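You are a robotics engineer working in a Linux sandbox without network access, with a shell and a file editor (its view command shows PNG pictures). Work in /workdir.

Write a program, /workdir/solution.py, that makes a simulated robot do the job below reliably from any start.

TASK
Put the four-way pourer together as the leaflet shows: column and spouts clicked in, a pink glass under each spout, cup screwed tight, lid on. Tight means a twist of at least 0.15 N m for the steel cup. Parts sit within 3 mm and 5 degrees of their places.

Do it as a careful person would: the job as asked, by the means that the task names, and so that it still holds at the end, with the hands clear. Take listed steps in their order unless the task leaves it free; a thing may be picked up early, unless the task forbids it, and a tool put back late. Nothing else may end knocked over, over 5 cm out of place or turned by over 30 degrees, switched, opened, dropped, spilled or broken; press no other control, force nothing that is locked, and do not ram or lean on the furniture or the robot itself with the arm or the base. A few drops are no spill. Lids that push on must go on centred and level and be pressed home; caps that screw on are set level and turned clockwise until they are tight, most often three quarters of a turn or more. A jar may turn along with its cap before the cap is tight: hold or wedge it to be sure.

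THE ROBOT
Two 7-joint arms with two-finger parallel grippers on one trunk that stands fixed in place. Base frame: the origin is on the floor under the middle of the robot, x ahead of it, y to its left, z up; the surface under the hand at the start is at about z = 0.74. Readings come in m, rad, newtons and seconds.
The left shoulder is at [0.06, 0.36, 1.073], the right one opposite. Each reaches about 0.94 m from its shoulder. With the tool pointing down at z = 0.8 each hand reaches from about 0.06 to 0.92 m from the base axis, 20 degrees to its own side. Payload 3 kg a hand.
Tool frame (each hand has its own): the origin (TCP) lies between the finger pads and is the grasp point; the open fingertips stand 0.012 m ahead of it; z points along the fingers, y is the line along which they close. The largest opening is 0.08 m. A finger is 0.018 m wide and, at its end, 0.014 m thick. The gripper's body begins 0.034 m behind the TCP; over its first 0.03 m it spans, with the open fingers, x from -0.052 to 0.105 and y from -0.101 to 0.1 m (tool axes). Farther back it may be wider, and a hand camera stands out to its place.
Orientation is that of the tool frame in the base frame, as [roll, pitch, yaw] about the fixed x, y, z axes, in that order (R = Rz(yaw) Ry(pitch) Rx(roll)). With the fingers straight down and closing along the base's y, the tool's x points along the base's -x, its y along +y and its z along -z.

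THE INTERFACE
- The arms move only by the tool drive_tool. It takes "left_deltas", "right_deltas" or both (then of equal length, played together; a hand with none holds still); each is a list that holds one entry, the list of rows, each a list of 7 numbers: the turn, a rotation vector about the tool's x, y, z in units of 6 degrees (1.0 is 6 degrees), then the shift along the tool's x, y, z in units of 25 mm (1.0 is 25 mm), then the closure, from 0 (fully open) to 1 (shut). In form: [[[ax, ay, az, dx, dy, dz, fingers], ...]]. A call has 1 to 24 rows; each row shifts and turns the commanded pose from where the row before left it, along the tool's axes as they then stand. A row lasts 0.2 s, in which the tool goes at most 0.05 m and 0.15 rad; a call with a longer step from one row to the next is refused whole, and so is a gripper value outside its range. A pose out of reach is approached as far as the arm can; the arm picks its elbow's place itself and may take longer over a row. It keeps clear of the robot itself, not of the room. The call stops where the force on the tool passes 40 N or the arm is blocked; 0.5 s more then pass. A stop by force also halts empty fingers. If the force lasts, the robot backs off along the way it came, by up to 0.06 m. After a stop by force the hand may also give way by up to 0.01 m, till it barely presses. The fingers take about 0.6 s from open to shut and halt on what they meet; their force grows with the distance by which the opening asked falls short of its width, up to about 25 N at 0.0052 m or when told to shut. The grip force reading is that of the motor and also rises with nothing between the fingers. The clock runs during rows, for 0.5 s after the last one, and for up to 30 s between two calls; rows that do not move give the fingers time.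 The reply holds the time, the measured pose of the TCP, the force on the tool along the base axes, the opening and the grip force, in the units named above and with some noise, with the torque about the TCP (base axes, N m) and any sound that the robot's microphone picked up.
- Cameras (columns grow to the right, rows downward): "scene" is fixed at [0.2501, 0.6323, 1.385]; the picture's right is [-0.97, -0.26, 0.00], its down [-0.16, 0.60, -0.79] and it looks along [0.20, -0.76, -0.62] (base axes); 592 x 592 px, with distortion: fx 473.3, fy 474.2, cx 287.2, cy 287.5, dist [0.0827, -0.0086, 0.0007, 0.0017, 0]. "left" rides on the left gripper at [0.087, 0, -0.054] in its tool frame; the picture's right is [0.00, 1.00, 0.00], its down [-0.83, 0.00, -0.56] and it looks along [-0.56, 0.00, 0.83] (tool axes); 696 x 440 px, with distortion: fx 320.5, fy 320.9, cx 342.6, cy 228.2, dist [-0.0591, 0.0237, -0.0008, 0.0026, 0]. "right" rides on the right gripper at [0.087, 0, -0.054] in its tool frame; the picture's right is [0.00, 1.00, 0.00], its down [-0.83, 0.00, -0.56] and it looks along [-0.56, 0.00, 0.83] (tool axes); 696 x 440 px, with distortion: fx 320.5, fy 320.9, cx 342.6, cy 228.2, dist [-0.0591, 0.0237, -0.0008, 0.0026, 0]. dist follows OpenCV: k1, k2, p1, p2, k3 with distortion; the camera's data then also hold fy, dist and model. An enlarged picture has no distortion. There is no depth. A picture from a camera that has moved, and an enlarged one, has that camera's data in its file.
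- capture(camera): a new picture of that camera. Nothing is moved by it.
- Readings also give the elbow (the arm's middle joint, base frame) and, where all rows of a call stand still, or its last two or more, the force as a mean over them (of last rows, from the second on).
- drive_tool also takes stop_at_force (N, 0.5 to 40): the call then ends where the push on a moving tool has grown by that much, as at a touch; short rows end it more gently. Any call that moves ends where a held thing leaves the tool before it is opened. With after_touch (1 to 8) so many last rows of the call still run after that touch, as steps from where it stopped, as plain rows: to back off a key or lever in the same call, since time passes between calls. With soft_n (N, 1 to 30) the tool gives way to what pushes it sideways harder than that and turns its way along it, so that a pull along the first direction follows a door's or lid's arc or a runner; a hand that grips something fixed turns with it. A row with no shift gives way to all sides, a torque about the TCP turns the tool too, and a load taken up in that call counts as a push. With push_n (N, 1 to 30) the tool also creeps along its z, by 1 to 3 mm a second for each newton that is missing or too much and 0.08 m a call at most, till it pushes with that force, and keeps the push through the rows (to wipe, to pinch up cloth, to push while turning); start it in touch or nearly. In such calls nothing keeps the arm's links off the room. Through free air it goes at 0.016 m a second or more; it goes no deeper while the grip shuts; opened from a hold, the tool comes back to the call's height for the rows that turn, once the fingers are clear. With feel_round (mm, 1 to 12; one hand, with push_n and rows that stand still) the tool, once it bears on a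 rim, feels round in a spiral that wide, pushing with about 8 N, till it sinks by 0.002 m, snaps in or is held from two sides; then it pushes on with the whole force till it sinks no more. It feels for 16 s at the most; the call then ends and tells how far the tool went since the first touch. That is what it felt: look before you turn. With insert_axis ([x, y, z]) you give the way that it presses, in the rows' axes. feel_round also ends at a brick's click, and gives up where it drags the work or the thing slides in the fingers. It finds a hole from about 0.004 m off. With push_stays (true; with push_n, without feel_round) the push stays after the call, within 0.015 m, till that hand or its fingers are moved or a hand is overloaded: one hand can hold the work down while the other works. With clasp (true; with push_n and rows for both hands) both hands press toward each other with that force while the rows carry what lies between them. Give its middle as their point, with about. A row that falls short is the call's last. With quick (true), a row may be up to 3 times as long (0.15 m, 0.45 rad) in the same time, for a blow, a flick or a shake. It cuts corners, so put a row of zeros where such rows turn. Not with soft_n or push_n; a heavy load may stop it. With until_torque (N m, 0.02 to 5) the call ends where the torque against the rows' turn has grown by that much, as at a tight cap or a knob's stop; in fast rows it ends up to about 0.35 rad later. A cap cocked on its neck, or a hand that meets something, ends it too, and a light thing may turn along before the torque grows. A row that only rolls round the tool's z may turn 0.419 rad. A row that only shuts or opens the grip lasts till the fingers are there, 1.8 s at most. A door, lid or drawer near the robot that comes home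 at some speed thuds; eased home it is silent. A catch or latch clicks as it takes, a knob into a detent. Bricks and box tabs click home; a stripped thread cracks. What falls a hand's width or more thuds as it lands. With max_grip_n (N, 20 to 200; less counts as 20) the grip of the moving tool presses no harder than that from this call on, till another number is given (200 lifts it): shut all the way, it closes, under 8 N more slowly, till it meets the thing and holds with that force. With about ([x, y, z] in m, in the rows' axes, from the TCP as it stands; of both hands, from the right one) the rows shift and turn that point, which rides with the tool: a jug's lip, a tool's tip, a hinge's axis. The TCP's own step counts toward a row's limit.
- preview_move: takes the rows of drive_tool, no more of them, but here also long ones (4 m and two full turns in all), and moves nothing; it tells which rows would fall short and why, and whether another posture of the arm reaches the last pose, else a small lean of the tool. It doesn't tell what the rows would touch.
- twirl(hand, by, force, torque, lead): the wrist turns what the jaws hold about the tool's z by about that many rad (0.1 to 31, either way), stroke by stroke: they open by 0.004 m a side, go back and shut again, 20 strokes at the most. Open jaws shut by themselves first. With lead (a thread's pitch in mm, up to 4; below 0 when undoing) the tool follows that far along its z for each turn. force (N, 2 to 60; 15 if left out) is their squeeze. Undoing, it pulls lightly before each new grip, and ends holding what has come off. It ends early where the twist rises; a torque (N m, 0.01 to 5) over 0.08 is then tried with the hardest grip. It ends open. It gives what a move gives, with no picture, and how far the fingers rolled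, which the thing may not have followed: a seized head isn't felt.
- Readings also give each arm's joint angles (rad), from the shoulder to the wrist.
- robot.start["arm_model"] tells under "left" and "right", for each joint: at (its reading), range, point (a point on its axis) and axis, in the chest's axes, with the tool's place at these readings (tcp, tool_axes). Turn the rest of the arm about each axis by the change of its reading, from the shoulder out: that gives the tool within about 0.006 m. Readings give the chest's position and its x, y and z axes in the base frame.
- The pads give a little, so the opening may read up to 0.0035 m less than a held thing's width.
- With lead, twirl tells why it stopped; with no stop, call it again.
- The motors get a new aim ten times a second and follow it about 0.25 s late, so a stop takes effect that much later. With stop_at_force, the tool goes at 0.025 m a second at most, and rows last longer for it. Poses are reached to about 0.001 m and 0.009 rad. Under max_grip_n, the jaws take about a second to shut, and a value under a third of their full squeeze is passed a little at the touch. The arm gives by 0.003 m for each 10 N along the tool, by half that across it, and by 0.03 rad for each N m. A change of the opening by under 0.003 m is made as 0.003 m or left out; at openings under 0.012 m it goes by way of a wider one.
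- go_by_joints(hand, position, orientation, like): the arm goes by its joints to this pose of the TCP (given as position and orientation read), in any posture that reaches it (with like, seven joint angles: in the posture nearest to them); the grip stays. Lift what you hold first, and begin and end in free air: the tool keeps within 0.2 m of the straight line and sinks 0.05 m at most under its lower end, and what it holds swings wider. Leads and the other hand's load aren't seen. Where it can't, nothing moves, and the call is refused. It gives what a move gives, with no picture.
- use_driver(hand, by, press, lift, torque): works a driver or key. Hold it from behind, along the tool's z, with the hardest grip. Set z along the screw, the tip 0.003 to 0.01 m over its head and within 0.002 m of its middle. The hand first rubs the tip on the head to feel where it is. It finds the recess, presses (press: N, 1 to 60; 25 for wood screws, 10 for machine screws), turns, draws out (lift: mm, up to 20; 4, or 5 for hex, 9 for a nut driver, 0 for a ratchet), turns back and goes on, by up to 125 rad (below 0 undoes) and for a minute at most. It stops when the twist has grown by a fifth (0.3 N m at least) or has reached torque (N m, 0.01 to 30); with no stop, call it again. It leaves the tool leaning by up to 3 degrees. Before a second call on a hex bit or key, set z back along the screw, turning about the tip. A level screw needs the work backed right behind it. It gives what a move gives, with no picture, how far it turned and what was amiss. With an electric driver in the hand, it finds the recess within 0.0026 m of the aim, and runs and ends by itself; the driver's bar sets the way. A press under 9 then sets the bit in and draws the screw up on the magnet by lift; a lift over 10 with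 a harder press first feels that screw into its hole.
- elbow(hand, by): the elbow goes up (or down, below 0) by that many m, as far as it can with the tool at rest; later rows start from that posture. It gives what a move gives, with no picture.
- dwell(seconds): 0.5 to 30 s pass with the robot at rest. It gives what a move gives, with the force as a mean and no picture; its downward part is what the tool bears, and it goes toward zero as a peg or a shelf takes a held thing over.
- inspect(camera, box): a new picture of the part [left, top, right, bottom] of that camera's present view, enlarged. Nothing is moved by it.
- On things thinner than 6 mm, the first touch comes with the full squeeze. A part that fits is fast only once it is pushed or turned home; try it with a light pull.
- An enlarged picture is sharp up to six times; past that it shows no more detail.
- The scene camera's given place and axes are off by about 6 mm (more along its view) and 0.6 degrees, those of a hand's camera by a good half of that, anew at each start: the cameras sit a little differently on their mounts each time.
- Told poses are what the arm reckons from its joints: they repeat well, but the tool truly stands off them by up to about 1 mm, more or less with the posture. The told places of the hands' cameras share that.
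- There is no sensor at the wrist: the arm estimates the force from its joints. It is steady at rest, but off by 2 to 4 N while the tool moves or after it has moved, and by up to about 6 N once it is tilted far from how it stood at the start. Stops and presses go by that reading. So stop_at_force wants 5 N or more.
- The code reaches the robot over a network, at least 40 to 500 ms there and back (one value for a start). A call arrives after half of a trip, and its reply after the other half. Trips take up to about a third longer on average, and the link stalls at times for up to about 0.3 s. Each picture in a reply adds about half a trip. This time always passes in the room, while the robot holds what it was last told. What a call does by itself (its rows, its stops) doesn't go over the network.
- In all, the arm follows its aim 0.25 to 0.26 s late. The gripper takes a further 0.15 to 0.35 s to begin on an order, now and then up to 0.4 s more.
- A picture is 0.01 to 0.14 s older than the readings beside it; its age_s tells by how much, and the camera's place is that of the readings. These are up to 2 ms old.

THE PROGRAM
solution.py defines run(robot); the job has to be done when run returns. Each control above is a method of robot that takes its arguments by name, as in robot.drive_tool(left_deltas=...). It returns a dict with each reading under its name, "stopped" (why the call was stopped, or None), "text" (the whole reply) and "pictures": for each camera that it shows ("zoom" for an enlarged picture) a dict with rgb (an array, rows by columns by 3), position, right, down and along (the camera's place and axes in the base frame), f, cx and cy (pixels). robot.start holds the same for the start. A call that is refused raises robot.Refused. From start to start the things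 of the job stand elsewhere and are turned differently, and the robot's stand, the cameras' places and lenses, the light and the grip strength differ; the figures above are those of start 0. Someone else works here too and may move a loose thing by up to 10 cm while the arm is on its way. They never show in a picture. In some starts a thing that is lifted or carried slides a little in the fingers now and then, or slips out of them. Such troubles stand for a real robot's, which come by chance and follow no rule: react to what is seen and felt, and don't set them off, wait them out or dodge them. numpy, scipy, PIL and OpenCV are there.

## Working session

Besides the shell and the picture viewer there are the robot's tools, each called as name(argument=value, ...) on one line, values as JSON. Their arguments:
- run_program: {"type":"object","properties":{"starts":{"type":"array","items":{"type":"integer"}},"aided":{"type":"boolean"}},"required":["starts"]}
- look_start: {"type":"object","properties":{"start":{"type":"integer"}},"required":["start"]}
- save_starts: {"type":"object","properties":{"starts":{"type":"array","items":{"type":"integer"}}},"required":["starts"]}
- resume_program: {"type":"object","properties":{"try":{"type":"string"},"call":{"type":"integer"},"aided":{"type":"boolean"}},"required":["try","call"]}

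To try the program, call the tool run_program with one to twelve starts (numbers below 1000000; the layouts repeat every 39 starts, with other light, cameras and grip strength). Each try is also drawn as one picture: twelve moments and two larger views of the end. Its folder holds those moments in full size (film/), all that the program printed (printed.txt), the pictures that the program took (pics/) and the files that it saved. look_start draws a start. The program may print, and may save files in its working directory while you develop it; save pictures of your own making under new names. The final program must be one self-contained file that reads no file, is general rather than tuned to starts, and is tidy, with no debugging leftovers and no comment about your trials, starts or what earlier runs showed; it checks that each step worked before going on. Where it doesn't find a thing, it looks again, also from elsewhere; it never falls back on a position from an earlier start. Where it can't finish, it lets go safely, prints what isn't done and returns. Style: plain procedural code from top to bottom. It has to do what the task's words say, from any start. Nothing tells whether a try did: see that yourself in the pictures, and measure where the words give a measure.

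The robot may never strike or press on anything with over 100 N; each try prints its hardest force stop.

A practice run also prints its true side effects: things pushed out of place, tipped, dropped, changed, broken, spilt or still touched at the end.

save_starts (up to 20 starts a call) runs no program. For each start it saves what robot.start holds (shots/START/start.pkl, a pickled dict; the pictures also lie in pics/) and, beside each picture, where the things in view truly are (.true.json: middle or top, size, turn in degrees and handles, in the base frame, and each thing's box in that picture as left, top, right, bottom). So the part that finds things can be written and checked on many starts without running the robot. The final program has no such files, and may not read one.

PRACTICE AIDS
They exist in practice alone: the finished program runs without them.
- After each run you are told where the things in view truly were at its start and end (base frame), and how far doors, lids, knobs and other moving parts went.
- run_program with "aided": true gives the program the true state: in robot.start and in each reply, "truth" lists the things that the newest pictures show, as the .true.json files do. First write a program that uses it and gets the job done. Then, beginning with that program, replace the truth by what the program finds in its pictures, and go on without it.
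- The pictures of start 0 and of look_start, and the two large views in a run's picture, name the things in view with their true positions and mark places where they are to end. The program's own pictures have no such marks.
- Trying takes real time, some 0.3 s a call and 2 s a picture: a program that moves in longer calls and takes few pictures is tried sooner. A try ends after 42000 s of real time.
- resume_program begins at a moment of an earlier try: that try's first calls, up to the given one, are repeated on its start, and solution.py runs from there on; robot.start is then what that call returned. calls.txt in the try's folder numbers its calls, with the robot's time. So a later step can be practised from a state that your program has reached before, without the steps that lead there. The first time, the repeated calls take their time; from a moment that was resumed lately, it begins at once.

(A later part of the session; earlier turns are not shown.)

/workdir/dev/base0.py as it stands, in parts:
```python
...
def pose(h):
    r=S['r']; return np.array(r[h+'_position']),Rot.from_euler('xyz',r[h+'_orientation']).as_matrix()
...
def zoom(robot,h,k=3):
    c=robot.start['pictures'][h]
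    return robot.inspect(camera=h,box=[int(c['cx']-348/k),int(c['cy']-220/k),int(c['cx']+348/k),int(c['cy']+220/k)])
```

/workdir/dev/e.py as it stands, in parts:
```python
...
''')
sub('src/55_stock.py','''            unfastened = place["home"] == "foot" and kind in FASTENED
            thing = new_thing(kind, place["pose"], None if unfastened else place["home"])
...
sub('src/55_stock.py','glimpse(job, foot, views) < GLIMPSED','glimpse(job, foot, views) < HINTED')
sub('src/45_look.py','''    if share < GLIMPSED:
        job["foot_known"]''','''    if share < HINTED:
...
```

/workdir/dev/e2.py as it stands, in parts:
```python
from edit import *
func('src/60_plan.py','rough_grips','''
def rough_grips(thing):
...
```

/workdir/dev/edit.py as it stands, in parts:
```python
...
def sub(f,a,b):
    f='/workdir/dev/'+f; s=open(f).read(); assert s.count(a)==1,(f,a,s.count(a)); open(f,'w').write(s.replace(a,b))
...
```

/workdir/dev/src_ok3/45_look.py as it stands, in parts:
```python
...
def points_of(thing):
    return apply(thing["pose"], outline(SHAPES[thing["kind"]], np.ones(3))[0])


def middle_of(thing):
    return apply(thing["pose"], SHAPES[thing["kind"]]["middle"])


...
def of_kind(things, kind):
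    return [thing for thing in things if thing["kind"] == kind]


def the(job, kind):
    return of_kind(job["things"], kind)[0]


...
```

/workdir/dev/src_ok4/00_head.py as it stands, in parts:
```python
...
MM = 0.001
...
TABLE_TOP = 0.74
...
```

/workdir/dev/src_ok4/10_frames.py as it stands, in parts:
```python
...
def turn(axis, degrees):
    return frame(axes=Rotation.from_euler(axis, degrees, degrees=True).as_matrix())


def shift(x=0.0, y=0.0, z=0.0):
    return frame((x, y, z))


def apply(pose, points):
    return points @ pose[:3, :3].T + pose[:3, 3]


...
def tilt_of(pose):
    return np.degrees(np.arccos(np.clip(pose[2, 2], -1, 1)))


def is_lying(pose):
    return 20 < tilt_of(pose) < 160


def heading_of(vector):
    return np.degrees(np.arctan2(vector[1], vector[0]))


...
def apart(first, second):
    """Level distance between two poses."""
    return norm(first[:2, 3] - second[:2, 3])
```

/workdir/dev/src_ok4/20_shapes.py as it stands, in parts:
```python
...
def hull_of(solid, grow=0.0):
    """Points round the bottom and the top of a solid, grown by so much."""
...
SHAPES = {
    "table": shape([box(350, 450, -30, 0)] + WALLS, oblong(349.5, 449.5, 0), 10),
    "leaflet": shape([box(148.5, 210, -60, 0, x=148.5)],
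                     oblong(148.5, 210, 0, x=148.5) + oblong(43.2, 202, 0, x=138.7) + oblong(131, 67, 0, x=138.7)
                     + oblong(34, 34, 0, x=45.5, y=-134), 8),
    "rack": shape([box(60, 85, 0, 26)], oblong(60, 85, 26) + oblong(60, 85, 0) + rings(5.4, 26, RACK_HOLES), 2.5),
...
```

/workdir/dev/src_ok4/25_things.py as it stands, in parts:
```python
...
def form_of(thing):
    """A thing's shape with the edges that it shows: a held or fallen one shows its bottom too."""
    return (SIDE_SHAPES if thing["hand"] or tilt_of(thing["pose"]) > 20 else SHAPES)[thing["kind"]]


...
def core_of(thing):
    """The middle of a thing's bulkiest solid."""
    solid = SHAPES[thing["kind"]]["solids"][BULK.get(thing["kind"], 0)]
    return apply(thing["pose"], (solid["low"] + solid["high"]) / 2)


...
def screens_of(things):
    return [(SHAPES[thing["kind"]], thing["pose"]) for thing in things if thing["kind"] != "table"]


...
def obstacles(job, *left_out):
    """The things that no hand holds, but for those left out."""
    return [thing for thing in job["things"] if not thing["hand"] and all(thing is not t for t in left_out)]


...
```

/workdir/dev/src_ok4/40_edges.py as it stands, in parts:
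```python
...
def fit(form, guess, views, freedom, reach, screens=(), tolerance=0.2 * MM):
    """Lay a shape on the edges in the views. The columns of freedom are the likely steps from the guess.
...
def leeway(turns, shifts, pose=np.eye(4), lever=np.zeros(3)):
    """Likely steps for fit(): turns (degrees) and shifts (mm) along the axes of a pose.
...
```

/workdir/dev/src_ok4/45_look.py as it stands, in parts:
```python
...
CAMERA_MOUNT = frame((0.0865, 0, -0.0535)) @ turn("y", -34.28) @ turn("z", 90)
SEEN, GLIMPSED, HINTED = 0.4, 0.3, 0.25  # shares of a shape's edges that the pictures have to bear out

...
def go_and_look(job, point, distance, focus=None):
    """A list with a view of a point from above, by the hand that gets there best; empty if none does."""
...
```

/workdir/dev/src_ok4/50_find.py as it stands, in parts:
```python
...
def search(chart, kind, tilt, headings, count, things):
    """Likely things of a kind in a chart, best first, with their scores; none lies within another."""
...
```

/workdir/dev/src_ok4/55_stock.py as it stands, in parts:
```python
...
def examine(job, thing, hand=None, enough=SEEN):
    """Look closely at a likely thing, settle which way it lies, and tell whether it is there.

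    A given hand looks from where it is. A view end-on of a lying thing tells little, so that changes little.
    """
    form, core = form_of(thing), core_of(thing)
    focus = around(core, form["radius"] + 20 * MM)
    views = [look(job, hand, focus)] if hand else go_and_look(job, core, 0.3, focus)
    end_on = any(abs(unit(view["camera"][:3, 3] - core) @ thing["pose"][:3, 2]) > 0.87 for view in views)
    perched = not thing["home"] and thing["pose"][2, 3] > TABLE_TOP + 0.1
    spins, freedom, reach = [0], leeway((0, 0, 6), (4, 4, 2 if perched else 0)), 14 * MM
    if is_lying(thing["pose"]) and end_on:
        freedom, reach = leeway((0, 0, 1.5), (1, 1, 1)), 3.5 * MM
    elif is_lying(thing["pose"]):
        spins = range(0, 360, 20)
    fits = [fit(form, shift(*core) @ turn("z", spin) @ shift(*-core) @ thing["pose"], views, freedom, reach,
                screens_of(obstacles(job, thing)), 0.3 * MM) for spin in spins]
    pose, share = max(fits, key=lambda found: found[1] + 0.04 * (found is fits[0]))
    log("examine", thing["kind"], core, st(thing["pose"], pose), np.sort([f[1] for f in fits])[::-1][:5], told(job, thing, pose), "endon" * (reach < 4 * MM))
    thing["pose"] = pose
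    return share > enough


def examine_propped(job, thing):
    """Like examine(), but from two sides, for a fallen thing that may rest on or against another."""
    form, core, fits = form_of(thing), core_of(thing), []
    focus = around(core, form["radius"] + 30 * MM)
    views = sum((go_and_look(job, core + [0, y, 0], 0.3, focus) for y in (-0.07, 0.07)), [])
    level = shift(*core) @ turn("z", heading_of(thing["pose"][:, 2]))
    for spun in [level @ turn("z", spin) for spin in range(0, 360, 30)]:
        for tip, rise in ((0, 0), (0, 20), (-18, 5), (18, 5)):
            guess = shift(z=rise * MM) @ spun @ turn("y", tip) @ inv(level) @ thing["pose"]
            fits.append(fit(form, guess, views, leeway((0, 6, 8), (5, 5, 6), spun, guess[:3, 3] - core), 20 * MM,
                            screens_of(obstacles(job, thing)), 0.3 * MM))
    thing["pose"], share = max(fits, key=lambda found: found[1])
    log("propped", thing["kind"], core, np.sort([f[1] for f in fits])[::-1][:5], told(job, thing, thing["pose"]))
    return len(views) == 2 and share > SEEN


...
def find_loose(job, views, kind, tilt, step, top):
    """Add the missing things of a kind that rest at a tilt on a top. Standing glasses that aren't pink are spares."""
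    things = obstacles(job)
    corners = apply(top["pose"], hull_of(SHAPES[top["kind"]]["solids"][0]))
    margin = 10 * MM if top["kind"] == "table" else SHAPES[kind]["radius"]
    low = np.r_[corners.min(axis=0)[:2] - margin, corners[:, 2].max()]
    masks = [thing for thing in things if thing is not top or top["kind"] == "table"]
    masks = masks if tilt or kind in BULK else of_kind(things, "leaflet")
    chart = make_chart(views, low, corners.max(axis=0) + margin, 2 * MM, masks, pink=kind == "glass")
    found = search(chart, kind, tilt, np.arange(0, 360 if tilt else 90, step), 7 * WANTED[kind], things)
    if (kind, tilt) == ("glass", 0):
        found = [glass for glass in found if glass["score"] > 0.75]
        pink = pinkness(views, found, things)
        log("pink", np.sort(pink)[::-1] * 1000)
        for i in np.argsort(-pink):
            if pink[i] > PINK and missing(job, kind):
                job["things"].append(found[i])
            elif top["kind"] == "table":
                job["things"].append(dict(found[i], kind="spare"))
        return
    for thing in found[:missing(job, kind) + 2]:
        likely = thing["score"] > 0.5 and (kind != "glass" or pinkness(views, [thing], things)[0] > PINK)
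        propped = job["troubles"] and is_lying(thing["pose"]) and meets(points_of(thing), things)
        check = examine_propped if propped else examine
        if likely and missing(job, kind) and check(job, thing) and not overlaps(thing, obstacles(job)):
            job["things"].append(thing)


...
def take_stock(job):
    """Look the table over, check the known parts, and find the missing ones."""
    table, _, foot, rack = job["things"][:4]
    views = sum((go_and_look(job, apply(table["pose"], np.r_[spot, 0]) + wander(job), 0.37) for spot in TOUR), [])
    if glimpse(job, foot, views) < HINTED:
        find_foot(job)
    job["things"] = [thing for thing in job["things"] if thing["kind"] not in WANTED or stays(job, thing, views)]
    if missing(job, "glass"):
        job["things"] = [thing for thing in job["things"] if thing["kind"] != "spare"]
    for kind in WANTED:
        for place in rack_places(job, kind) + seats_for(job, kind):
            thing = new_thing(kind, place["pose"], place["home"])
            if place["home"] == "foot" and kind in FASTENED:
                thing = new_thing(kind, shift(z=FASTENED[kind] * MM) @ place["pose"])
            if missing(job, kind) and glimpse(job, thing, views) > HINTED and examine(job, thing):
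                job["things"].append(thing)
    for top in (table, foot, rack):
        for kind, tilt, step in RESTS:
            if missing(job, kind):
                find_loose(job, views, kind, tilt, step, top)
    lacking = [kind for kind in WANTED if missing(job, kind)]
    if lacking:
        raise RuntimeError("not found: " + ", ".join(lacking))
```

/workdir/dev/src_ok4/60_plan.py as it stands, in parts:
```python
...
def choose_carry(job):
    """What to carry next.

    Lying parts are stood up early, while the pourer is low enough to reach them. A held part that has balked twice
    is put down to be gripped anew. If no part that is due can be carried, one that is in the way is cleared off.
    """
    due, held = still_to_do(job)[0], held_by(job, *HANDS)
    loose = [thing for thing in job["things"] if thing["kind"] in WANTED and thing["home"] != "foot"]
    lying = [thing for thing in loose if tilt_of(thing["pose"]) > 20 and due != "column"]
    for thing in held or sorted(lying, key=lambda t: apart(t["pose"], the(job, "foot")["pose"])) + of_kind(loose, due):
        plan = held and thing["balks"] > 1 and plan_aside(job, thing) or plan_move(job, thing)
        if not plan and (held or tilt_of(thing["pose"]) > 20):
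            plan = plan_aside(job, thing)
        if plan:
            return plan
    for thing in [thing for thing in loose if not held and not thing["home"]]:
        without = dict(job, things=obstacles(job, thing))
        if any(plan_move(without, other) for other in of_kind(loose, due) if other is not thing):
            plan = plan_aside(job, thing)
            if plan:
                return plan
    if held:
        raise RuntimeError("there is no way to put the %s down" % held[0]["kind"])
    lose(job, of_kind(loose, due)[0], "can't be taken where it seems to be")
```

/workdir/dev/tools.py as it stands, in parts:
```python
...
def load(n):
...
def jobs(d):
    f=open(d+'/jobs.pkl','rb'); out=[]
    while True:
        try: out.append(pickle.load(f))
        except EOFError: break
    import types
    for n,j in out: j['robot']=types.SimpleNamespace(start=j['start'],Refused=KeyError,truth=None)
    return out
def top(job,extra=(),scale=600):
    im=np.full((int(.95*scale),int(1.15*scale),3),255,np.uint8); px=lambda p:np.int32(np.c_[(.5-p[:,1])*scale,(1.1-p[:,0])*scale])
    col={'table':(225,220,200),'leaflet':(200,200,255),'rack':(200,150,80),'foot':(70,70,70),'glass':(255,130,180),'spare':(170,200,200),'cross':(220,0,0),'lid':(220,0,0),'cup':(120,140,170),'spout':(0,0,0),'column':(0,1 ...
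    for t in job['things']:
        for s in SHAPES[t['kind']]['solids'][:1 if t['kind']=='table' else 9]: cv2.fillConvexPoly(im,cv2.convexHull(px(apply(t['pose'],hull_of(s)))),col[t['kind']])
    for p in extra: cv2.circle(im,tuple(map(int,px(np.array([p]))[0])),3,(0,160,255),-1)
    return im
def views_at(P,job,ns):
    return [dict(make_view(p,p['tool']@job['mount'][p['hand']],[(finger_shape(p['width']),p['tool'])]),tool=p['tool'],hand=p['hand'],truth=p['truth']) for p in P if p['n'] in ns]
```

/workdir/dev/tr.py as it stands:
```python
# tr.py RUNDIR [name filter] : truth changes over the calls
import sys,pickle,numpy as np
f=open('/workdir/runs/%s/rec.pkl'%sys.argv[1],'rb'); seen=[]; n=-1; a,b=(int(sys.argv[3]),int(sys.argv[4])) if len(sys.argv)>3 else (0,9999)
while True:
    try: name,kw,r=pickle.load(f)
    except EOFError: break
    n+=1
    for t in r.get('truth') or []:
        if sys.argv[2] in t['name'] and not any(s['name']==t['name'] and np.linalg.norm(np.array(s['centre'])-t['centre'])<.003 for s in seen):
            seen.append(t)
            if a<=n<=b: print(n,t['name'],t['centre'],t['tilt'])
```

```bash
cd /workdir/dev && export OMP_NUM_THREADS=1 && python - <<'E'
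from edit import *
sub('src/45_look.py','SEEN, GLIMPSED, HINTED = 0.4, 0.3, 0.25  #','CERTAIN, SEEN, GLIMPSED, HINTED = 0.52, 0.4, 0.3, 0.25  #')
sub('src/55_stock.py','return len(views) == 2 and share > SEEN','return len(views) == 2 and share > CERTAIN')
sub('src/55_stock.py','''    things = obstacles(job)
    corners = apply(top["pose"], hull_of(SHAPES[top["kind"]]["solids"][0]))
''','''    things, rim = obstacles(job), points_of(top)
''')
sub('src/55_stock.py','low = np.r_[corners.min(axis=0)[:2] - margin, corners[:, 2].max()]','low = np.r_[rim.min(axis=0)[:2] - margin, apply(top["pose"], SHAPES[top["kind"]]["solids"][0]["high"])[2]]')
sub('src/55_stock.py','corners.max(axis=0) + margin','rim.max(axis=0) + margin')
sub('src/55_stock.py','for top in (table, foot, rack):','for top in [table] + of_kind(obstacles(job), "cross") + [foot, rack]:')
sub('src/60_plan.py','''    Lying parts are stood up early, while the pourer is low enough to reach them. A held part that has balked twice
    is put down to be gripped anew. If no part that is due can be carried, one that is in the way is cleared off.
''','''    Lying parts are stood up early, while the pourer is low enough to reach them; only a part that is due and stands
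    beside a fallen one of its kind goes before them. A held part that has balked twice is put down to be gripped
    anew. If no part that is due can be carried, one that is in the way is cleared off.
''')
sub('src/60_plan.py','''    for thing in held or sorted(lying, key=lambda t: apart(t["pose"], the(job, "foot")["pose"])) + of_kind(loose, due):
''','''    lying.sort(key=lambda thing: apart(thing["pose"], the(job, "foot")["pose"]))
    beside = [thing for thing in of_kind(loose, due) if tilt_of(thing["pose"]) <= 20
              and any(norm(middle_of(thing) - middle_of(fallen)) < 0.1 for fallen in of_kind(lying, due))]
    for thing in held or beside + lying + of_kind(loose, due):
''')
E
./build.sh 036_start205 165 && (python t20.py 5 "range(0,20)" > /tmp/a.txt & python t20.py 5 "range(20,39)" > /tmp/b.txt; wait; cat /tmp/a.txt /tmp/b.txt | cut -c1-200)
```

```text
1731 ../solution.py
0 31s 354 22 spR>ta25R spR>ta29R spR>ta29R spR>ra14 
1 27s 337 21 cuR>ta14 spL>ta27R spR>ra15 spR>ra15 
2 18s 294 18  
3 24s 308 19  
4 20s 309 19 spL>ra15 
5 26s 321 20 cuR>ta10 spL>ra15 
6 27s 328 20 cuR>ta11 
7 23s 322 20 spR>ta26R 
8 18s 291 18 spR>ta25R 
9 20s 308 19 spL>ta29R 
10 23s 322 20  
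11 26s 301 19 spL>ta26R cuR>ta11 spR>ra16 spR>ta27 
12 28s 339 21 spL>ta29R spR>ra14 
13 24s 339 21 spL>ta26R spL>ta26 
14 24s 324 20 cuR>ta16 spL>ta27R spR>cr10 
15 24s 320 20  
16 25s 325 20 spR>ta26R spR>ra15 
17 15s 287 18  
18 20s 305 19 spR>ta30R spR>ra14 
19 23s 313 20 spR>ta27R spR>ra14 
20 22s 324 20 spR>ta32R spR>ta34R spR>ra14 
21 20s 307 19 spL>ra14 spL>ta26R spR>ta26R 
22 19s 287 18  
23 21s 311 19 spR>ra17 spR>ta31R spL>ta29R 
24 15s 273 17  
25 18s 288 18 spL>ta26R 
26 24s 323 20 spL>ta26R 
27 22s 308 19 spL>ta31R spR>ra15 
28 25s 338 21 spL>ta26R spL>ta26R 
29 24s 325 20 spR>ta28R 
30 23s 317 20 spR>ta30R spR>ta29R 
31 24s 320 20 spR>ta28R spR>ta26R 
32 22s 312 19 spR>ta32R spR>ra14 spL>ra17 
33 30s 355 22 cuR>ta11 spR>ta28R spR>ta27R spL>ta29R spL>ta27 spR>ra15 
34 26s 339 21 spR>ta26 
35 14s 276 17  
36 26s 337 21 spR>ta38R spR>ra18 spR>cr10 
37 21s 305 19 spR>ta27R spR>ra14 spL>cr11 
38 18s 293 18 spL>ta30R 
```

resume_program(try="036_start205", call=165, aided=true)

```text
start 205: the program ran to its end; ended at 1478 s after 510 calls; force stops 0; side effects: none; picture: runs/041_start205/film.png
truly, at the start (base frame, m): pourer foot middle [0.469, -0.156, 0.761], turned 0.0 degrees; red cross piece middle [0.591, 0.075, 0.746], turned -75.0 degrees; pink shot glass middle [0.416, -0.346, 0.772], turned -148.0 degrees; pink shot glass middle [0.596, -0.406, 0.772], turned 19.0 degrees; pink shot glass middle [0.711, -0.33, 0.772], turned 131.0 degrees; pink shot glass middle [0.403, -0.425, 0.772], turned -69.0 degrees; red lid middle [0.503, -0.391, 0.754], turned 170.0 degrees; square column middle [0.443, 0.136, 0.801], turned -90.0 degrees; spout middle [0.323, 0.164, 0.749], turned 179.0 degrees; spout middle [0.377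, -0.008, 0.749], turned -165.0 degrees; spout middle [0.323, -0.206, 0.749], turned -111.0 degrees; spout middle [0.429, -0.004, 0.749], turned 124.0 degrees; steel cup middle [0.64, -0.11, 0.768], turned -69.0 degrees; pourer leaflet middle [0.837, 0.023, 0.873], turned -84.0 degrees
truly, at the end (base frame, m): pourer foot middle [0.469, -0.155, 0.761], turned 0.0 degrees; red cross piece middle [0.469, -0.155, 0.856], turned -179.0 degrees; pink shot glass middle [0.47, -0.093, 0.786], turned -104.0 degrees; pink shot glass middle [0.41, -0.155, 0.786], turned 64.0 degrees; pink shot glass middle [0.47, -0.215, 0.786], turned -95.0 degrees; pink shot glass middle [0.529, -0.155, 0.786], turned -46.0 degrees; red lid middle [0.47, -0.155, 0.938], turned -163.0 degrees; square column middle [0.469, -0.155, 0.818], turned -180.0 degrees; spout middle [0.468, -0.095, 0.861], turned -119.0 degrees; spout middle [0.529, -0.154, 0.861], turned -126.0 degrees; spout middle [0.409, -0.156, 0.861], turned 167.0 degrees; spout middle [0.47, -0.215, 0.861], turned -146.0 degrees; steel cup middle [0.469, -0.155, 0.897], turned 139.0 degrees
Trouble: not found: spout
Trouble: the spout wasn't between the fingers
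Trouble: not found: spout
Trouble: the cup isn't where it was
Trouble: the cup isn't where it was
Trouble: the cup isn't where it was
The pourer is done.
```

```bash
cd /workdir/dev; ./L 041_start205 'examine (spout|cup)|propped|TROUBLE|PICK (spout|cup|lid)|search (spout 91|cup)|seen cup|refit cup|PUT (lid|cup)' 190 | head -90; python tr.py 041_start205 spout 0 100
```

```text
== 041_start205
[17 364] search spout 91 [49, 40, 49, 54, 44, 37, 39, 32, 36, 36, 34]
[19 369] examine spout [0.71 -0.06 0.75] [0. -0. -3.81 -6.14 -5.8 0.] [0.07 0.07 0.07 0.06 0.06] ERR [112.5 -112.1 -11.1] tilt 91/92 
[19 369] search spout 91 [76, 39, 46, 39, 42, 43, 34, 44, 26, 25, 27, 21, 33]
[24 382] propped spout [0.59 0.06 0.76] [0.52 0.52 0.51 0.51 0.51] ERR [-1.1 -0. 5.9] tilt 92/92
[26 390] examine spout [0.59 0.06 0.76] [-0. -0. 0.06 -1.2 -1.96 0.] [0.29] ERR [1.2 9.6 9.7] tilt 180/92 
[26 390] search spout 91 [59, 53, 52, 50, 52, 44, 52, 50, 41, 47, 45, 48, 42, 53, 49]
[31 401] propped spout [0.49 -0.16 0.77] [0.6 0.45 0.42 0.4 0.39] ERR [-111.2 -206.8 9.6] tilt 101/92
[35 412] propped spout [0.48 -0.23 0.77] [0.26 0.25 0.22 0.21 0.2] ERR [-104. -281.2 11.] tilt 100/92
[39 424] propped spout [0.39 -0.09 0.77] [0.33 0.26 0.24 0.24 0.24] ERR [11.6 -150.9 -9.1] tilt 99/0
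[41 434] examine spout [0.49 -0.16 0.77] [0. 0. -0.09 2.54 -0.11 0.] [0.27] ERR [-95.6 -215.6 18.2] tilt 180/92 
[43 437] examine spout [0.56 -0.08 0.77] [0. 0. -0.18 4.75 1.5 0.] [0.15] ERR [-22.1 -126.2 18.2] tilt 180/92 
[43 437] search spout 91 [34, 34, 33, 41, 38, 26, 26, 25, 34, 31, 24, 22, 23, 25]
[43 437] TROUBLE not found: spout
[59 471] search spout 91 [57, 49, 47, 42, 59, 63, 66, 35, 34, 39, 35, 39, 45]
[59 471] examine spout [0.91 -0.19 0.75] [0. 0. 0. 0. 0. 0.] [0. 0. 0. 0. 0.] ERR [323.8 -228.4 -11.1] tilt 91/92 
[59 471] examine spout [0.95 -0.18 0.75] [0. 0. 0. 0. 0. 0.] [0. 0. 0. 0. 0.] ERR [356.2 -227.7 -11.1] tilt 91/92 
[59 471] examine spout [0.97 -0.18 0.75] [0. 0. 0. 0. 0. 0.] [0. 0. 0. 0. 0.] ERR [378.6 -227.7 -11.1] tilt 91/92 
[59 471] search spout 91 [78, 58, 38, 36, 37, 40, 31, 27, 29]
[64 488] propped spout [0.59 0.06 0.76] [0.61 0.61 0.6 0.6 0.6] ERR [-0.5 0.5 6.] tilt 92/92
[64 488] PICK spout left 9.382 lean 60 tilt 32 0.018 [0.59 0.06 0.77] to rack
[68 502] examine spout [0.59 0.06 0.77] [-0. 0. 0.45 -0.16 6.38 0.] [0.42 0.39 0.38 0.37 0.37] ERR [-0.8 6.8 6.] tilt 92/92 
[68 502] PICK spout left 9.316 lean 60 tilt 32 0.018 [0.59 0.07 0.77] to rack
[72 508] examine spout [0.59 0.07 0.77] [0. 0. 0.17 -0.24 -0.43 0.] [0.45 0.44 0.39 0.39 0.38] ERR [-1.1 6.4 6.] tilt 92/92 
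[76 518] TROUBLE the spout wasn't between the fingers
[96 558] search spout 91 [46, 40, 43, 40, 43, 33, 42, 38, 30]
[96 558] search spout 91 [58, 60, 59, 53, 49, 55, 60, 58, 59, 49, 52, 52, 45, 50, 45, 45, 44, 47]
[100 568] propped spout [0.39 -0.23 0.77] [0.36 0.29 0.29 0.28 0.27] ERR [11.1 -295.1 -9.8] tilt 97/0
[104 579] propped spout [0.49 -0.16 0.77] [0.43 0.41 0.34 0.29 0.29] ERR [-103.5 -167.6 11.1] tilt 88/91
[108 590] propped spout [0.39 -0.17 0.77] [0.34 0.29 0.28 0.28 0.27] ERR [8.3 -248.7 -15.4] tilt 75/0
[110 599] examine spout [0.49 -0.16 0.77] [0. 0. -0.08 2.74 1.78 0.] [0.24] ERR [-95.4 -163.7 18.2] tilt 180/91 
[110 599] search spout 91 [43, 43, 49, 43, 33, 34, 37, 40, 35, 31, 31, 34, 32]
[110 599] TROUBLE not found: spout
[126 632] search spout 91 [71, 51, 50, 37, 39, 41, 36]
[130 640] propped spout [0.72 -0.06 0.75] [0.23 0.21 0.21 0.19 0.16] ERR [101.4 -63.2 11.5] tilt 84/91
[134 649] propped spout [0.73 -0.04 0.75] [0.2 0.2 0.19 0.19 0.18] ERR [151.3 -27.2 -16.6] tilt 72/91
[136 658] examine spout [0.87 -0.3 0.75] [-0. -0. -136.26 29.24 29.5 0.] [0.19 0.14 0.14 0.14 0.14] ERR [282.6 -312. -11.1] tilt 91/91 
[138 664] examine spout [0.72 -0.06 0.75] [0. -0. 0.06 -7.43 5.73 0.] [0.06] ERR [118.9 -67.8 -2.3] tilt 180/91 
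[138 664] search spout 91 [75, 40, 42, 47, 42, 33, 32, 35, 32, 28, 31, 28]
[142 670] propped spout [0.59 0.02 0.76] [0.53 0.53 0.53 0.52 0.52] ERR [-0.5 2.2 0.3] tilt 90/91
[142 670] PICK spout left 13.853 lean 60 tilt 30 0.018 [0.59 0.02 0.76] to rack
[147 686] examine spout [0.59 0.02 0.76] [0. 0. -0.94 -0.73 -3.95 0.] [0.48 0.47 0.44 0.4 0.38] ERR [-0.9 -1.7 0.3] tilt 90/91 
[147 686] PICK spout left 13.842 lean 60 tilt 30 0.018 [0.59 0.02 0.76] to rack
[148 686] examine spout [0.59 0.02 0.76] [-0. 0. -0.07 -0. 0.21 0.] [0.49 0.48 0.46 0.42 0.41] ERR [-0.9 -1.5 0.3] tilt 90/91 
[162 715] examine spout [0.38 0.21 0.78] [0. 0. 0.34 -0.11 0.23 0.] [0.84] ERR [0.3 1.6 2.2] tilt 0/0 
[162 715] PICK spout right 26.161 lean 91 tilt 0 0.036 [0.32 0.17 0.75] to table
[167 727] examine spout [0.32 0.17 0.75] [0. 0. 0.09 -0.54 1.96 0.] [0.63 0.63 0.63 0.37 0.34] ERR [-0.8 2.2 0.9] tilt 91/91 
[182 752] examine spout [0.6 0.23 0.75] [0. 0. 0.15 -0.18 0.46 0.] [0.68 0.68 0.68 0.36 0.29] ERR [-0.3 1.9 0.9] tilt 91/91 
[182 752] PICK spout left 9.164 lean 30 tilt 61 0.018 [0.6 0.23 0.75] to rack
[188 768] examine spout [0.6 0.23 0.75] [0. 0. -0.26 0.41 -0.08 1.24] [0.62] ERR [0.2 1.8 2.2] tilt 91/91 endon
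[203 795] examine spout [0.38 0.11 0.78] [0. 0. 0.06 -0.24 -0.14 0.] [0.63] ERR [-0.3 -0.1 2.2] tilt 0/0 
[302 972] PICK cup left 3.612 lean 0 tilt 0 0.056 [0.68 -0.04 0.79] to cross
[306 979] examine cup [0.68 -0.04 0.79] [0. 0. 1.12 3.31 -1.31 0.] [0.36] ERR [1.6 0.1 0.7] tilt 0/0 
[306 979] TROUBLE the cup isn't where it was
[322 1009] search cup 73 [53]
[324 1014] examine cup [0.67 -0.04 0.77] [-0. -0. -0.55 7.45 1.77 0.] [0.18 0.16 0.16 0.16 0.15] ERR [7. 3.2 -6.6] tilt 73/0 
[324 1014] search cup 0 [128, 55, 27, 23, 21]
[326 1019] examine cup [0.68 -0.04 0.79] [0. 0. 1.67 0.96 1.25 0.] [0.85] ERR [-0.2 2.9 0.7] tilt 0/0 
[326 1019] PICK cup left 3.642 lean 0 tilt 0 0.056 [0.68 -0.04 0.79] to cross
[330 1029] examine cup [0.68 -0.04 0.79] [0. 0. -0.63 2.14 -2.85 0.] [0.36] ERR [1.9 0. 0.7] tilt 0/0 
[330 1029] TROUBLE the cup isn't where it was
[349 1064] examine spout [0.38 0.16 0.78] [0. 0. -0.22 -0.01 0.28 0.] [0.93] ERR [-0.5 -0.6 2.1] tilt 0/0 
[349 1064] search cup 73 [55]
[351 1071] examine cup [0.68 -0.03 0.77] [0. 0. -5.44 -4.15 -11.11 0.] [0.15 0.15 0.15 0.15 0.15] ERR [-6.1 -12.6 -6.6] tilt 73/0 
[351 1071] search cup 0 [122, 37, 41, 29]
[353 1075] examine cup [0.68 -0.04 0.79] [0. 0. -1.68 0.39 -0.13 0.] [0.67] ERR [-1.4 0.8 0.7] tilt 0/0 
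[353 1075] PICK cup left 3.737 lean 0 tilt 0 0.056 [0.68 -0.04 0.79] to cross
[356 1080] examine cup [0.68 -0.04 0.79] [0. 0. 0.3 -2.31 -2.57 0.] [0.38] ERR [-3.7 -1.7 0.7] tilt 0/0 
[356 1080] TROUBLE the cup isn't where it was
[371 1108] search cup 73 [51]
[373 1112] examine cup [0.7 -0.05 0.77] [0. 0. -117.45 50.22 73.6 0.] [0.13 0.11 0.11 0.11 0.11] ERR [32.8 8.8 -6.6] tilt 73/0 
[373 1112] search cup 0 [130, 34, 30, 29, 19]
[375 1116] examine cup [0.68 -0.04 0.79] [0. 0. 1.2 0.72 0.35 0.] [0.86] ERR [-0.1 2.3 0.7] tilt 0/0 
[375 1116] PICK cup right 3.976 lean 0 tilt 0 0.056 [0.68 -0.04 0.79] to cross
[378 1120] examine cup [0.68 -0.04 0.79] [0. 0. 1.29 0.24 -0.5 0.] [0.55] ERR [0.1 1.8 0.7] tilt 0/0 
[383 1131] PUT cup cross tilt 0 [0.47 -0.15 0.86]
[387 1135] refit cup 0.608 [-0.02 -0.14 0. 0.26 0.81 -0.64] 0.709
[393 1254] PICK spout right 9.365 lean 20 tilt 20 0.018 [0.38 0.11 0.78] to cross
[398 1263] examine spout [0.38 0.11 0.78] [0. 0. -0.13 -0.9 -0.13 0.] [0.5] ERR [-1.3 0. 2.1] tilt 0/0 
[416 1297] PICK spout right 9.215 lean 20 tilt 20 0.018 [0.38 0.16 0.78] to cross
[421 1304] examine spout [0.38 0.16 0.78] [0. 0. -0.25 -1.18 1.36 0.] [0.53] ERR [-1.7 0.8 2.1] tilt 0/0 
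[439 1340] PICK spout left 8.955 lean 20 tilt 20 0.018 [0.38 0.07 0.78] to cross
[444 1350] examine spout [0.38 0.07 0.78] [0. 0. -0.43 0.34 0.75 0.] [0.62] ERR [0. -0.1 2.1] tilt 0/0 
[462 1387] PICK spout right 9.183 lean 20 tilt 20 0.018 [0.38 0.21 0.78] to cross
[468 1400] examine spout [0.38 0.21 0.78] [0. 0. 0.19 0.71 -0.34 0.] [0.56] ERR [0.1 -0.2 2.1] tilt 0/0 
[484 1431] PICK lid right 5.279 lean 0 tilt 0 0.015 [0.5 -0.39 0.74] to cup
[494 1448] PUT lid cup tilt 0 [0.47 -0.15 0.92]
[498 1452] seen cup [0. 0. 0. 0.42 -1.22 -0.46] 0.681 ERR [0.5 1. -0.4] tilt 0/0
0 spout [0.323, 0.164, 0.749] 91
0 spout [0.588, 0.051, 0.761] 91
0 spout [0.378, 0.068, 0.765] 0
0 spout [0.378, 0.16, 0.765] 0
76 spout [0.589, 0.009, 0.761] 91
```

```bash
cd /workdir/dev && cat > hover.py <<'E'
import glob,re,numpy as np,collections
P=collections.defaultdict(list)
for d in sorted(glob.glob('/workdir/runs/02[3-9]*_start*')+glob.glob('/workdir/runs/0[34]*_start*')):
    try: L=open(d+'/log.txt').read().split('\n')
    except: continue
    st=None
    for l in L:
        if 'PICK' in l: st='pick'
        elif ' PUT' in l: st='put'
        elif 'cpu' in l or 'TROUBLE' in l: st=None
        m=re.search(r'examine (\w+) .*\[([\d\. ]+)\] ERR \[(.*)\] tilt (\d+)/(\d+)',l)
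        if m and st:
            share=float(m[2].split()[0]); e=np.linalg.norm([float(x) for x in m[3].split()])
            P[(st,m[1],'up' if int(m[4])<20 else 'ly',bool(e<6 and abs(int(m[4])-int(m[5]))<20))].append((int(share*100),int(e),d[14:]))
for k in sorted(P):
    v=sorted(P[k]); s=[x[0] for x in v]
    print(*k,len(v),np.percentile(s,[0,2,10,50,100]).astype(int), [x for x in v if (x[0]<44 if k[3] else x[0]>28)][:8] if k[0]=='pick' else '')
E
python hover.py; ls ../runs/041_start205/pics/*.png | wc -l; python - <<'E'
import glob,json,numpy as np
from PIL import Image
ims=[]
for f in sorted(glob.glob('/workdir/runs/041_start205/pics/*zoom.json')):
    j=json.load(open(f)); p=np.array(j['position'])
    if np.linalg.norm(p[:2]-[.68,-.04])<.1 and .88<p[2]<.91: ims.append(f[:-4]+'png'); print(f,p)
W=Image.new('RGB',(696*2,440))
for i,f in enumerate([ims[0],ims[-1]]): W.paste(Image.open(f),(696*i,0))
W.save('/tmp/m41.png')
E
```

```text
pick column up False 3 [16 16 16 17 19] []
pick column up True 72 [41 47 52 62 76] [(41, 2, '034_start111')]
pick cross up True 65 [54 57 66 75 83] []
pick cup ly False 1 [21 21 21 21 21] []
pick cup ly True 82 [47 47 51 64 89] []
pick cup up False 4 [37 37 38 42 43] [(37, 6, '026_start27'), (42, 6, '026_start27'), (43, 6, '026_start27'), (43, 7, '026_start27')]
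pick cup up True 77 [34 36 42 62 82] [(34, 4, '026_start27'), (36, 1, '041_start205'), (36, 2, '041_start205'), (36, 4, '026_start27'), (38, 4, '026_start27'), (38, 4, '041_start205'), (42, 0, '032_start55'), (42, 1, '032_start56')]
pick glass ly True 12 [56 56 56 62 75] []
pick glass up False 6 [ 4  4  5 11 14] []
pick glass up True 266 [46 56 68 79 89] []
pick lid up True 63 [44 46 49 56 78] []
pick spout ly False 135 [ 5  7 20 62 70] [(31, 266, '025_start18'), (33, 230, '025_start18'), (33, 236, '025_start20'), (34, 94, '026_start25'), (34, 237, '025_start20'), (37, 265, '025_start18'), (38, 78, '025_start20'), (39, 90, '025_start18')]
pick spout ly True 560 [48 56 61 69 93] []
pick spout up True 249 [46 50 56 64 82] []
put cross up True 64 [40 44 48 61 76] 
put cup ly True 10 [49 49 50 58 78] 
put cup up True 74 [39 40 50 64 95] 
put glass ly False 1 [37 37 37 37 37] 
put glass ly True 2 [56 56 58 68 80] 
put glass up True 260 [51 56 62 73 86] 
put lid up True 62 [44 47 50 54 66] 
put spout ly True 158 [54 56 63 71 90] 
put spout up True 274 [48 51 59 69 93] 
137
/workdir/runs/041_start205/pics/525_zoom.json [ 0.6002 -0.0116  0.8968]
/workdir/runs/041_start205/pics/550_zoom.json [ 0.6039 -0.0756  0.8961]
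/workdir/runs/041_start205/pics/577_zoom.json [0.7455 0.0164 0.8973]
/workdir/runs/041_start205/pics/600_zoom.json [ 0.7449 -0.1023  0.8968]
```

View /tmp/m41.png

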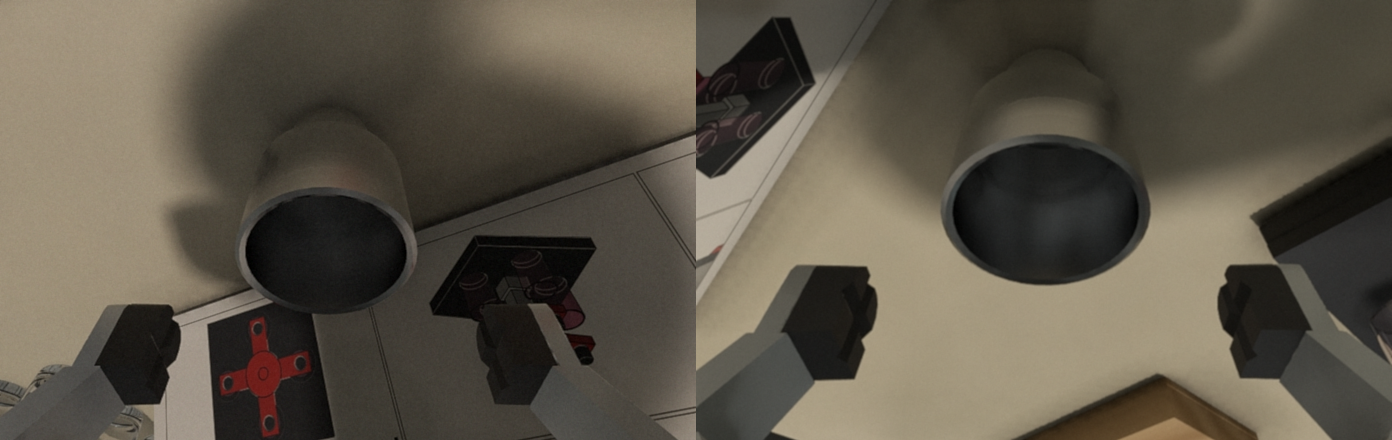

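```bash
cd /workdir/dev && export OMP_NUM_THREADS=1 && cat tools.py | cut -c1-220
```

```text
import pickle,glob,json,os,re
from PIL import Image
for f in sorted(glob.glob('/workdir/dev/src/*.py')): exec(compile(open(f).read(),f,'exec'))
np.set_printoptions(precision=2,suppress=True,linewidth=200)
def rundir(n): return glob.glob('/workdir/runs/%03d_*'%n)[0] if isinstance(n,int) else '/workdir/runs/%03d_start%d'%n
def load(n):
    d=rundir(n); f=open(d+'/rec.pkl','rb'); calls=[]
    while True:
        try: calls.append(pickle.load(f))
        except EOFError: break
    files=[x for x in sorted(glob.glob(d+'/pics/*.png'),key=lambda s:int(os.path.basename(s).split('_')[0])) if not os.path.basename(x).startswith('000')]
    out=[];last=None
    for ci,(name,kw,r) in enumerate(calls):
        if 'left_position' in r: last=r
        if name in('capture','inspect'):
            p=dict(list(r['pictures'].values())[0]); p['file']=files[len(out)]; p['rgb']=np.array(Image.open(p['file']).convert('RGB'))
            h=kw['camera']; p['hand']=h; p['told']=frame(p['position'],Rotation.from_matrix(np.c_[p['right'],p['down'],p['along']]).as_matrix())
            if h!='scene':
                p['tool']=frame(last[h+'_position'],Rotation.from_euler('xyz',last[h+'_orientation']).as_matrix()); p['width']=last[h+'_width']
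            p['r']=last; p['n']=ci; p['truth']=r.get('truth'); out.append(p)
    return out,calls
def draw(view,items,up=1,gain=1.4,screens=(),crop=None):
    im=(255*(view['rgb']/255.)**(1/gain)).astype(np.uint8)
    im=cv2.resize(im,None,fx=up,fy=up,interpolation=cv2.INTER_CUBIC); allp=[]
    for form,pose in items:
        p=edge_profiles(form,pose,view,1*MM,screens)
        if not p: continue
        m,w=matches(p,np.zeros(6),0.2*MM); allp.append(p['pixels'])
        for u,ww in zip(p['pixels'],w):
            cv2.circle(im,tuple(int(x) for x in np.rint(((u+.5)*up-.5)*16)),14,(0,255,0) if ww>0.4 else (255,0,255),-1,cv2.LINE_AA,4)
    if crop and allp:
        a=np.vstack(allp)*up; c=(a.max(0)+a.min(0))/2; s=max((a.max(0)-a.min(0)).max()*1.25,40)
        im=cv2.resize(cv2.getRectSubPix(im,(int(s),int(s)),tuple(map(float,c))),(crop,crop),interpolation=cv2.INTER_AREA)
    return im
def grid(ims,cols,out='/workdir/dev/m.png'):
    h=max(i.shape[0] for i in ims);w=max(i.shape[1] for i in ims)
    M=np.zeros((h*((len(ims)+cols-1)//cols),w*cols,3),np.uint8)
    for i,im in enumerate(ims): M[i//cols*h:i//cols*h+im.shape[0],i%cols*w:i%cols*w+im.shape[1]]=im
    Image.fromarray(M).save(out)
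def st(a,b):
    s=step_between(a,b); return np.r_[np.degrees(s[:3]),s[3:]*1000]
NOM=frame((0.0865,0,-0.0538),np.c_[[0,1,0],unit(np.array([-0.8264,0,-0.5632])),unit(np.array([-0.5632,0,0.8264]))])
def bundle(build,x0,sig,tols=(1.0,0.6,0.35,0.2,0.15,0.15),verbose=True):
    """build(x)-> list of (form,pose,view); generic dims/poses fit"""
    x=np.array(x0,float); sig=np.array(sig,float); x0=x.copy()
    for tol in tols:
        base=build(x); obs=[]
        for form,pose,view in base:
            p=edge_profiles(form,pose,view,3*tol*MM,())
            if not p: obs.append(None); continue
            m,w=matches(p,np.zeros(6),tol*MM)
            P=outline(form,apply(inv(pose),view['camera'][:3,3]))[0]; U=project(view,apply(pose,P))[0]
            idx=norm(p['pixels'][:,None]-U[None],axis=2).argmin(1)
            obs.append((idx,p['normal'],p['pixels'],m,w,len(P)))
        def res(items):
            o=[]
            for (form,pose,view),ob in zip(items,obs):
                if ob is None: continue
                P=outline(form,apply(inv(pose),view['camera'][:3,3]))[0]
                if len(P)!=ob[5]: return None
                o.append(((project(view,apply(pose,P[ob[0]]))[0]-ob[2])*ob[1]).sum(1))
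            return np.concatenate(o)
        J=[]
        for i in range(len(x)):
            for e in (1e-3,-1e-3):
                y=x.copy(); y[i]+=e*sig[i]; r=res(build(y))
                if r is not None: break
            J.append(r/e if r is not None else 0*res(base))
        J=np.array(J).T; m=np.concatenate([o[3] for o in obs if o]); w=np.concatenate([o[4] for o in obs if o])
        H=(J.T*w)@J+np.eye(len(x)); x=x+sig*np.linalg.solve(H,(J.T*w)@m-(x-x0)/sig)
    if verbose: print('share %.2f rms %.2f'%(w.mean(),np.sqrt((w*m*m).sum()/w.sum())))
    return x,sig*np.sqrt(np.diag(inv(H)))
def d6(v): return np.r_[np.radians(v[:3]),np.array(v[3:6])*MM]
def survey_views(s,run=11,calibrated=True):
    P,C=load((run,s)); M=pickle.load(open(rundir((run,s))+'/mount.pkl','rb'))
    return [make_view(p,p['tool']@(M[p['hand']] if calibrated else CAMERA_MOUNT),[(finger_shape(p['width']),p['tool'])]) for p in P if 'zoom' not in p['file']]
def jobs(d):
    f=open(d+'/jobs.pkl','rb'); out=[]
    while True:
        try: out.append(pickle.load(f))
        except EOFError: break
    import types
    for n,j in out: j['robot']=types.SimpleNamespace(start=j['start'],Refused=KeyError,truth=None)
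    return out
def top(job,extra=(),scale=600):
    im=np.full((int(.95*scale),int(1.15*scale),3),255,np.uint8); px=lambda p:np.int32(np.c_[(.5-p[:,1])*scale,(1.1-p[:,0])*scale])
    col={'table':(225,220,200),'leaflet':(200,200,255),'rack':(200,150,80),'foot':(70,70,70),'glass':(255,130,180),'spare':(170,200,200),'cross':(220,0,0),'lid':(220,0,0),'cup':(120,140,170),'spout':(0,0,0),'column':(0,1
    for t in job['things']:
        for s in SHAPES[t['kind']]['solids'][:1 if t['kind']=='table' else 9]: cv2.fillConvexPoly(im,cv2.convexHull(px(apply(t['pose'],hull_of(s)))),col[t['kind']])
    for p in extra: cv2.circle(im,tuple(map(int,px(np.array([p]))[0])),3,(0,160,255),-1)
    return im
def views_at(P,job,ns):
    return [dict(make_view(p,p['tool']@job['mount'][p['hand']],[(finger_shape(p['width']),p['tool'])]),tool=p['tool'],hand=p['hand'],truth=p['truth']) for p in P if p['n'] in ns]
```

```bash
cd /workdir/dev && export OMP_NUM_THREADS=1 && cat > t43.py <<'E'
# hover views of standing parts: fit with / without freedom in height
exec(open('tools.py').read()); import collections
NAMES={'cross':'red cross piece','glass':'pink shot glass','lid':'red lid','column':'square column','spout':'spout','cup':'steel cup'}
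R=collections.defaultdict(list)
for d in sorted(glob.glob('/workdir/runs/03[2346]_*')+glob.glob('/workdir/runs/041_*')):
    run=(int(d[14:17]),int(d.split('start')[1])); P,C=load(run); J=jobs(d); L=open(d+'/log.txt').read()
    for m in re.finditer(r'\[(\d+) \d+\] PICK (\w+).*\n(?:.*(?:>|detour).*\n)*\[(\d+) \d+\] examine \w+ \[([^\]]*)\].* tilt 0/0',L):
        job=[j for n,j in J if n<=int(m[1])][-1]; c=np.array([float(x) for x in m[4].split()])
        ts=[t for t in of_kind(job['things'],m[2]) if norm(core_of(t)-c)<.012]
        if not ts: continue
        t=ts[0]; V=views_at(P,job,[int(m[3])]); tr=[np.array(x['centre']) for x in V[0]['truth'] or [] if x['name']==NAMES[m[2]]]
        if not tr: continue
        o=[]
        for z in (0,1,2):
            p,s=fit(form_of(t),t['pose'],V,leeway((0,0,6),(4,4,z)),14*MM,screens_of(obstacles(job,t)),.3*MM)
            e=min((apply(p,SHAPES[m[2]]['middle'])-x for x in tr),key=norm)*1000; o+=[s,norm(e[:2]),abs(e[2])]
        R[m[2]].append(o)
for k,v in R.items():
    v=np.array(v); print(k,len(v))
    for i,z in enumerate((0,1,2)): print('  z',z,'share',np.percentile(v[:,3*i],[0,10,50]),'xy',np.percentile(v[:,3*i+1],[50,90,100]),'z',np.percentile(v[:,3*i+2],[50,90,100]))
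E
python t43.py
```

```text
Traceback (most recent call last):
  File "/workdir/dev/t43.py", line 11, in <module>
    t=ts[0]; V=views_at(P,job,[int(m[3])]); tr=[np.array(x['centre']) for x in V[0]['truth'] or [] if x['name']==NAMES[m[2]]]
                                                                               ~^^^
IndexError: list index out of range
```

```bash
cd /workdir/dev && export OMP_NUM_THREADS=1 && sed -i "s/for x in V\[0\]\['truth'\] or \[\]/for x in (V and V[0]['truth']) or []/" t43.py && python t43.py
```

```text
glass 83
  z 0 share [0.04 0.64 0.77] xy [ 0.89  2.   90.33] z [0.45 0.83 0.98]
  z 1 share [0.03 0.72 0.81] xy [ 0.88  1.97 89.49] z [0.63 1.38 2.28]
  z 2 share [0.03 0.72 0.81] xy [ 0.89  1.95 89.19] z [0.69 1.43 2.34]
cross 19
  z 0 share [0.57 0.61 0.75] xy [0.7  1.4  1.45] z [0.45 0.78 0.98]
  z 1 share [0.71 0.73 0.8 ] xy [0.68 0.97 1.06] z [0.54 1.5  1.73]
  z 2 share [0.71 0.73 0.8 ] xy [0.69 0.97 1.05] z [0.56 1.52 1.75]
cup 20
  z 0 share [0.36 0.42 0.58] xy [0.88 1.2  1.57] z [0.4  0.77 0.98]
  z 1 share [0.55 0.61 0.7 ] xy [0.57 0.95 1.04] z [0.95 1.88 3.07]
  z 2 share [0.56 0.61 0.7 ] xy [0.57 0.97 1.05] z [0.97 1.9  3.12]
spout 70
  z 0 share [0.45 0.55 0.63] xy [0.94 1.77 2.63] z [0.57 1.22 2.07]
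  z 1 share [0.47 0.57 0.65] xy [0.74 1.36 2.1 ] z [0.55 1.48 1.85]
  z 2 share [0.48 0.58 0.65] xy [0.71 1.47 2.41] z [0.67 1.78 2.25]
lid 17
  z 0 share [0.44 0.53 0.59] xy [0.8  1.47 2.41] z [0.3  0.63 0.73]
  z 1 share [0.66 0.68 0.73] xy [0.96 1.69 1.96] z [1.34 2.   2.27]
  z 2 share [0.66 0.68 0.73] xy [0.99 1.7  2.01] z [1.48 2.15 2.39]
column 2
  z 0 share [0.41 0.43 0.53] xy [1.03 1.51 1.64] z [1.24 1.6  1.7 ]
  z 1 share [0.45 0.47 0.55] xy [0.71 0.91 0.95] z [0.6  0.68 0.69]
  z 2 share [0.45 0.47 0.55] xy [0.66 0.8  0.84] z [0.5  0.52 0.52]
```

```bash
cd /workdir/dev && export OMP_NUM_THREADS=1 && python - <<'E'
from edit import *
sub('src/55_stock.py','''    perched = not thing["home"] and thing["pose"][2, 3] > TABLE_TOP + 0.1
    spins, freedom, reach = [0], leeway((0, 0, 6), (4, 4, 2 if perched else 0)), 14 * MM
''','''    spins, freedom, reach = [0], leeway((0, 0, 6), (4, 4, 0 if is_lying(thing["pose"]) else 2)), 14 * MM
''')
sub('src/55_stock.py','''    thing["pose"] = pose
    return share > enough''','''    perched = not thing["home"] and pose[2, 3] > TABLE_TOP + 0.1
    thing["pose"] = pose if perched else shift(z=thing["pose"][2, 3] - pose[2, 3]) @ pose
    return share > enough''')
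sub('src/55_stock.py','''    A given hand looks from where it is. A view end-on of a lying thing tells little, so that changes little.
''','''    A given hand looks from where it is. A view end-on of a lying thing tells little, so that changes little. The
    thing's height is kept, unless it is perched loose on the pourer.
''')
sub('src/55_stock.py','''    views = sum((go_and_look(job, core + [0, y, 0], 0.3, focus) for y in (-0.07, 0.07)), [])
    level = shift(*core) @ turn("z", heading_of(thing["pose"][:, 2]))
''','''    level = shift(*core) @ turn("z", heading_of(thing["pose"][:, 2]))
    views = sum((go_and_look(job, core + aside * level[:3, 1], 0.3, focus) for aside in (-0.07, 0.07)), [])
''')
sub('src/45_look.py','0.52, 0.4','0.48, 0.4')
E
./build.sh; python t20.py 6 "range(0,3)" | cut -c1-200; python t32.py 1 45
```

```text
1731 ../solution.py
0 23s 340 21 spR>ta27R spR>ta32R 
1 30s 342 21 spR>ta27R cuR>ta10 
2 23s 308 19 spR>ta27R spL>ra22 
cross 0 1/0s 1/0s 1/0s
lid 0 1/0s 2/1s 2/1s
glass 0 1/0s 1/0s 1/0s
cup 73 2/4s 2/5s 1/0s
cup 0 1/0s 1/0s 1/0s
spout 91 FAIL0/1s 2/2s 2/2s
cup 90 1/0s 2/5s 1/0s
glass 86 2/3s 2/2s 1/0s
column 90 2/0s 3/1s 2/1s
column 0 1/0s 1/0s 1/0s
spout 180 4/6s 3/2s FAIL0/0s
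cup 180 3/5s 3/5s 3/5s
glass 180 2/2s 2/2s 2/2s
lid 142 3/1s 2/0s 2/0s
lid 180 FAIL0/0s 3/1s 3/1s
```

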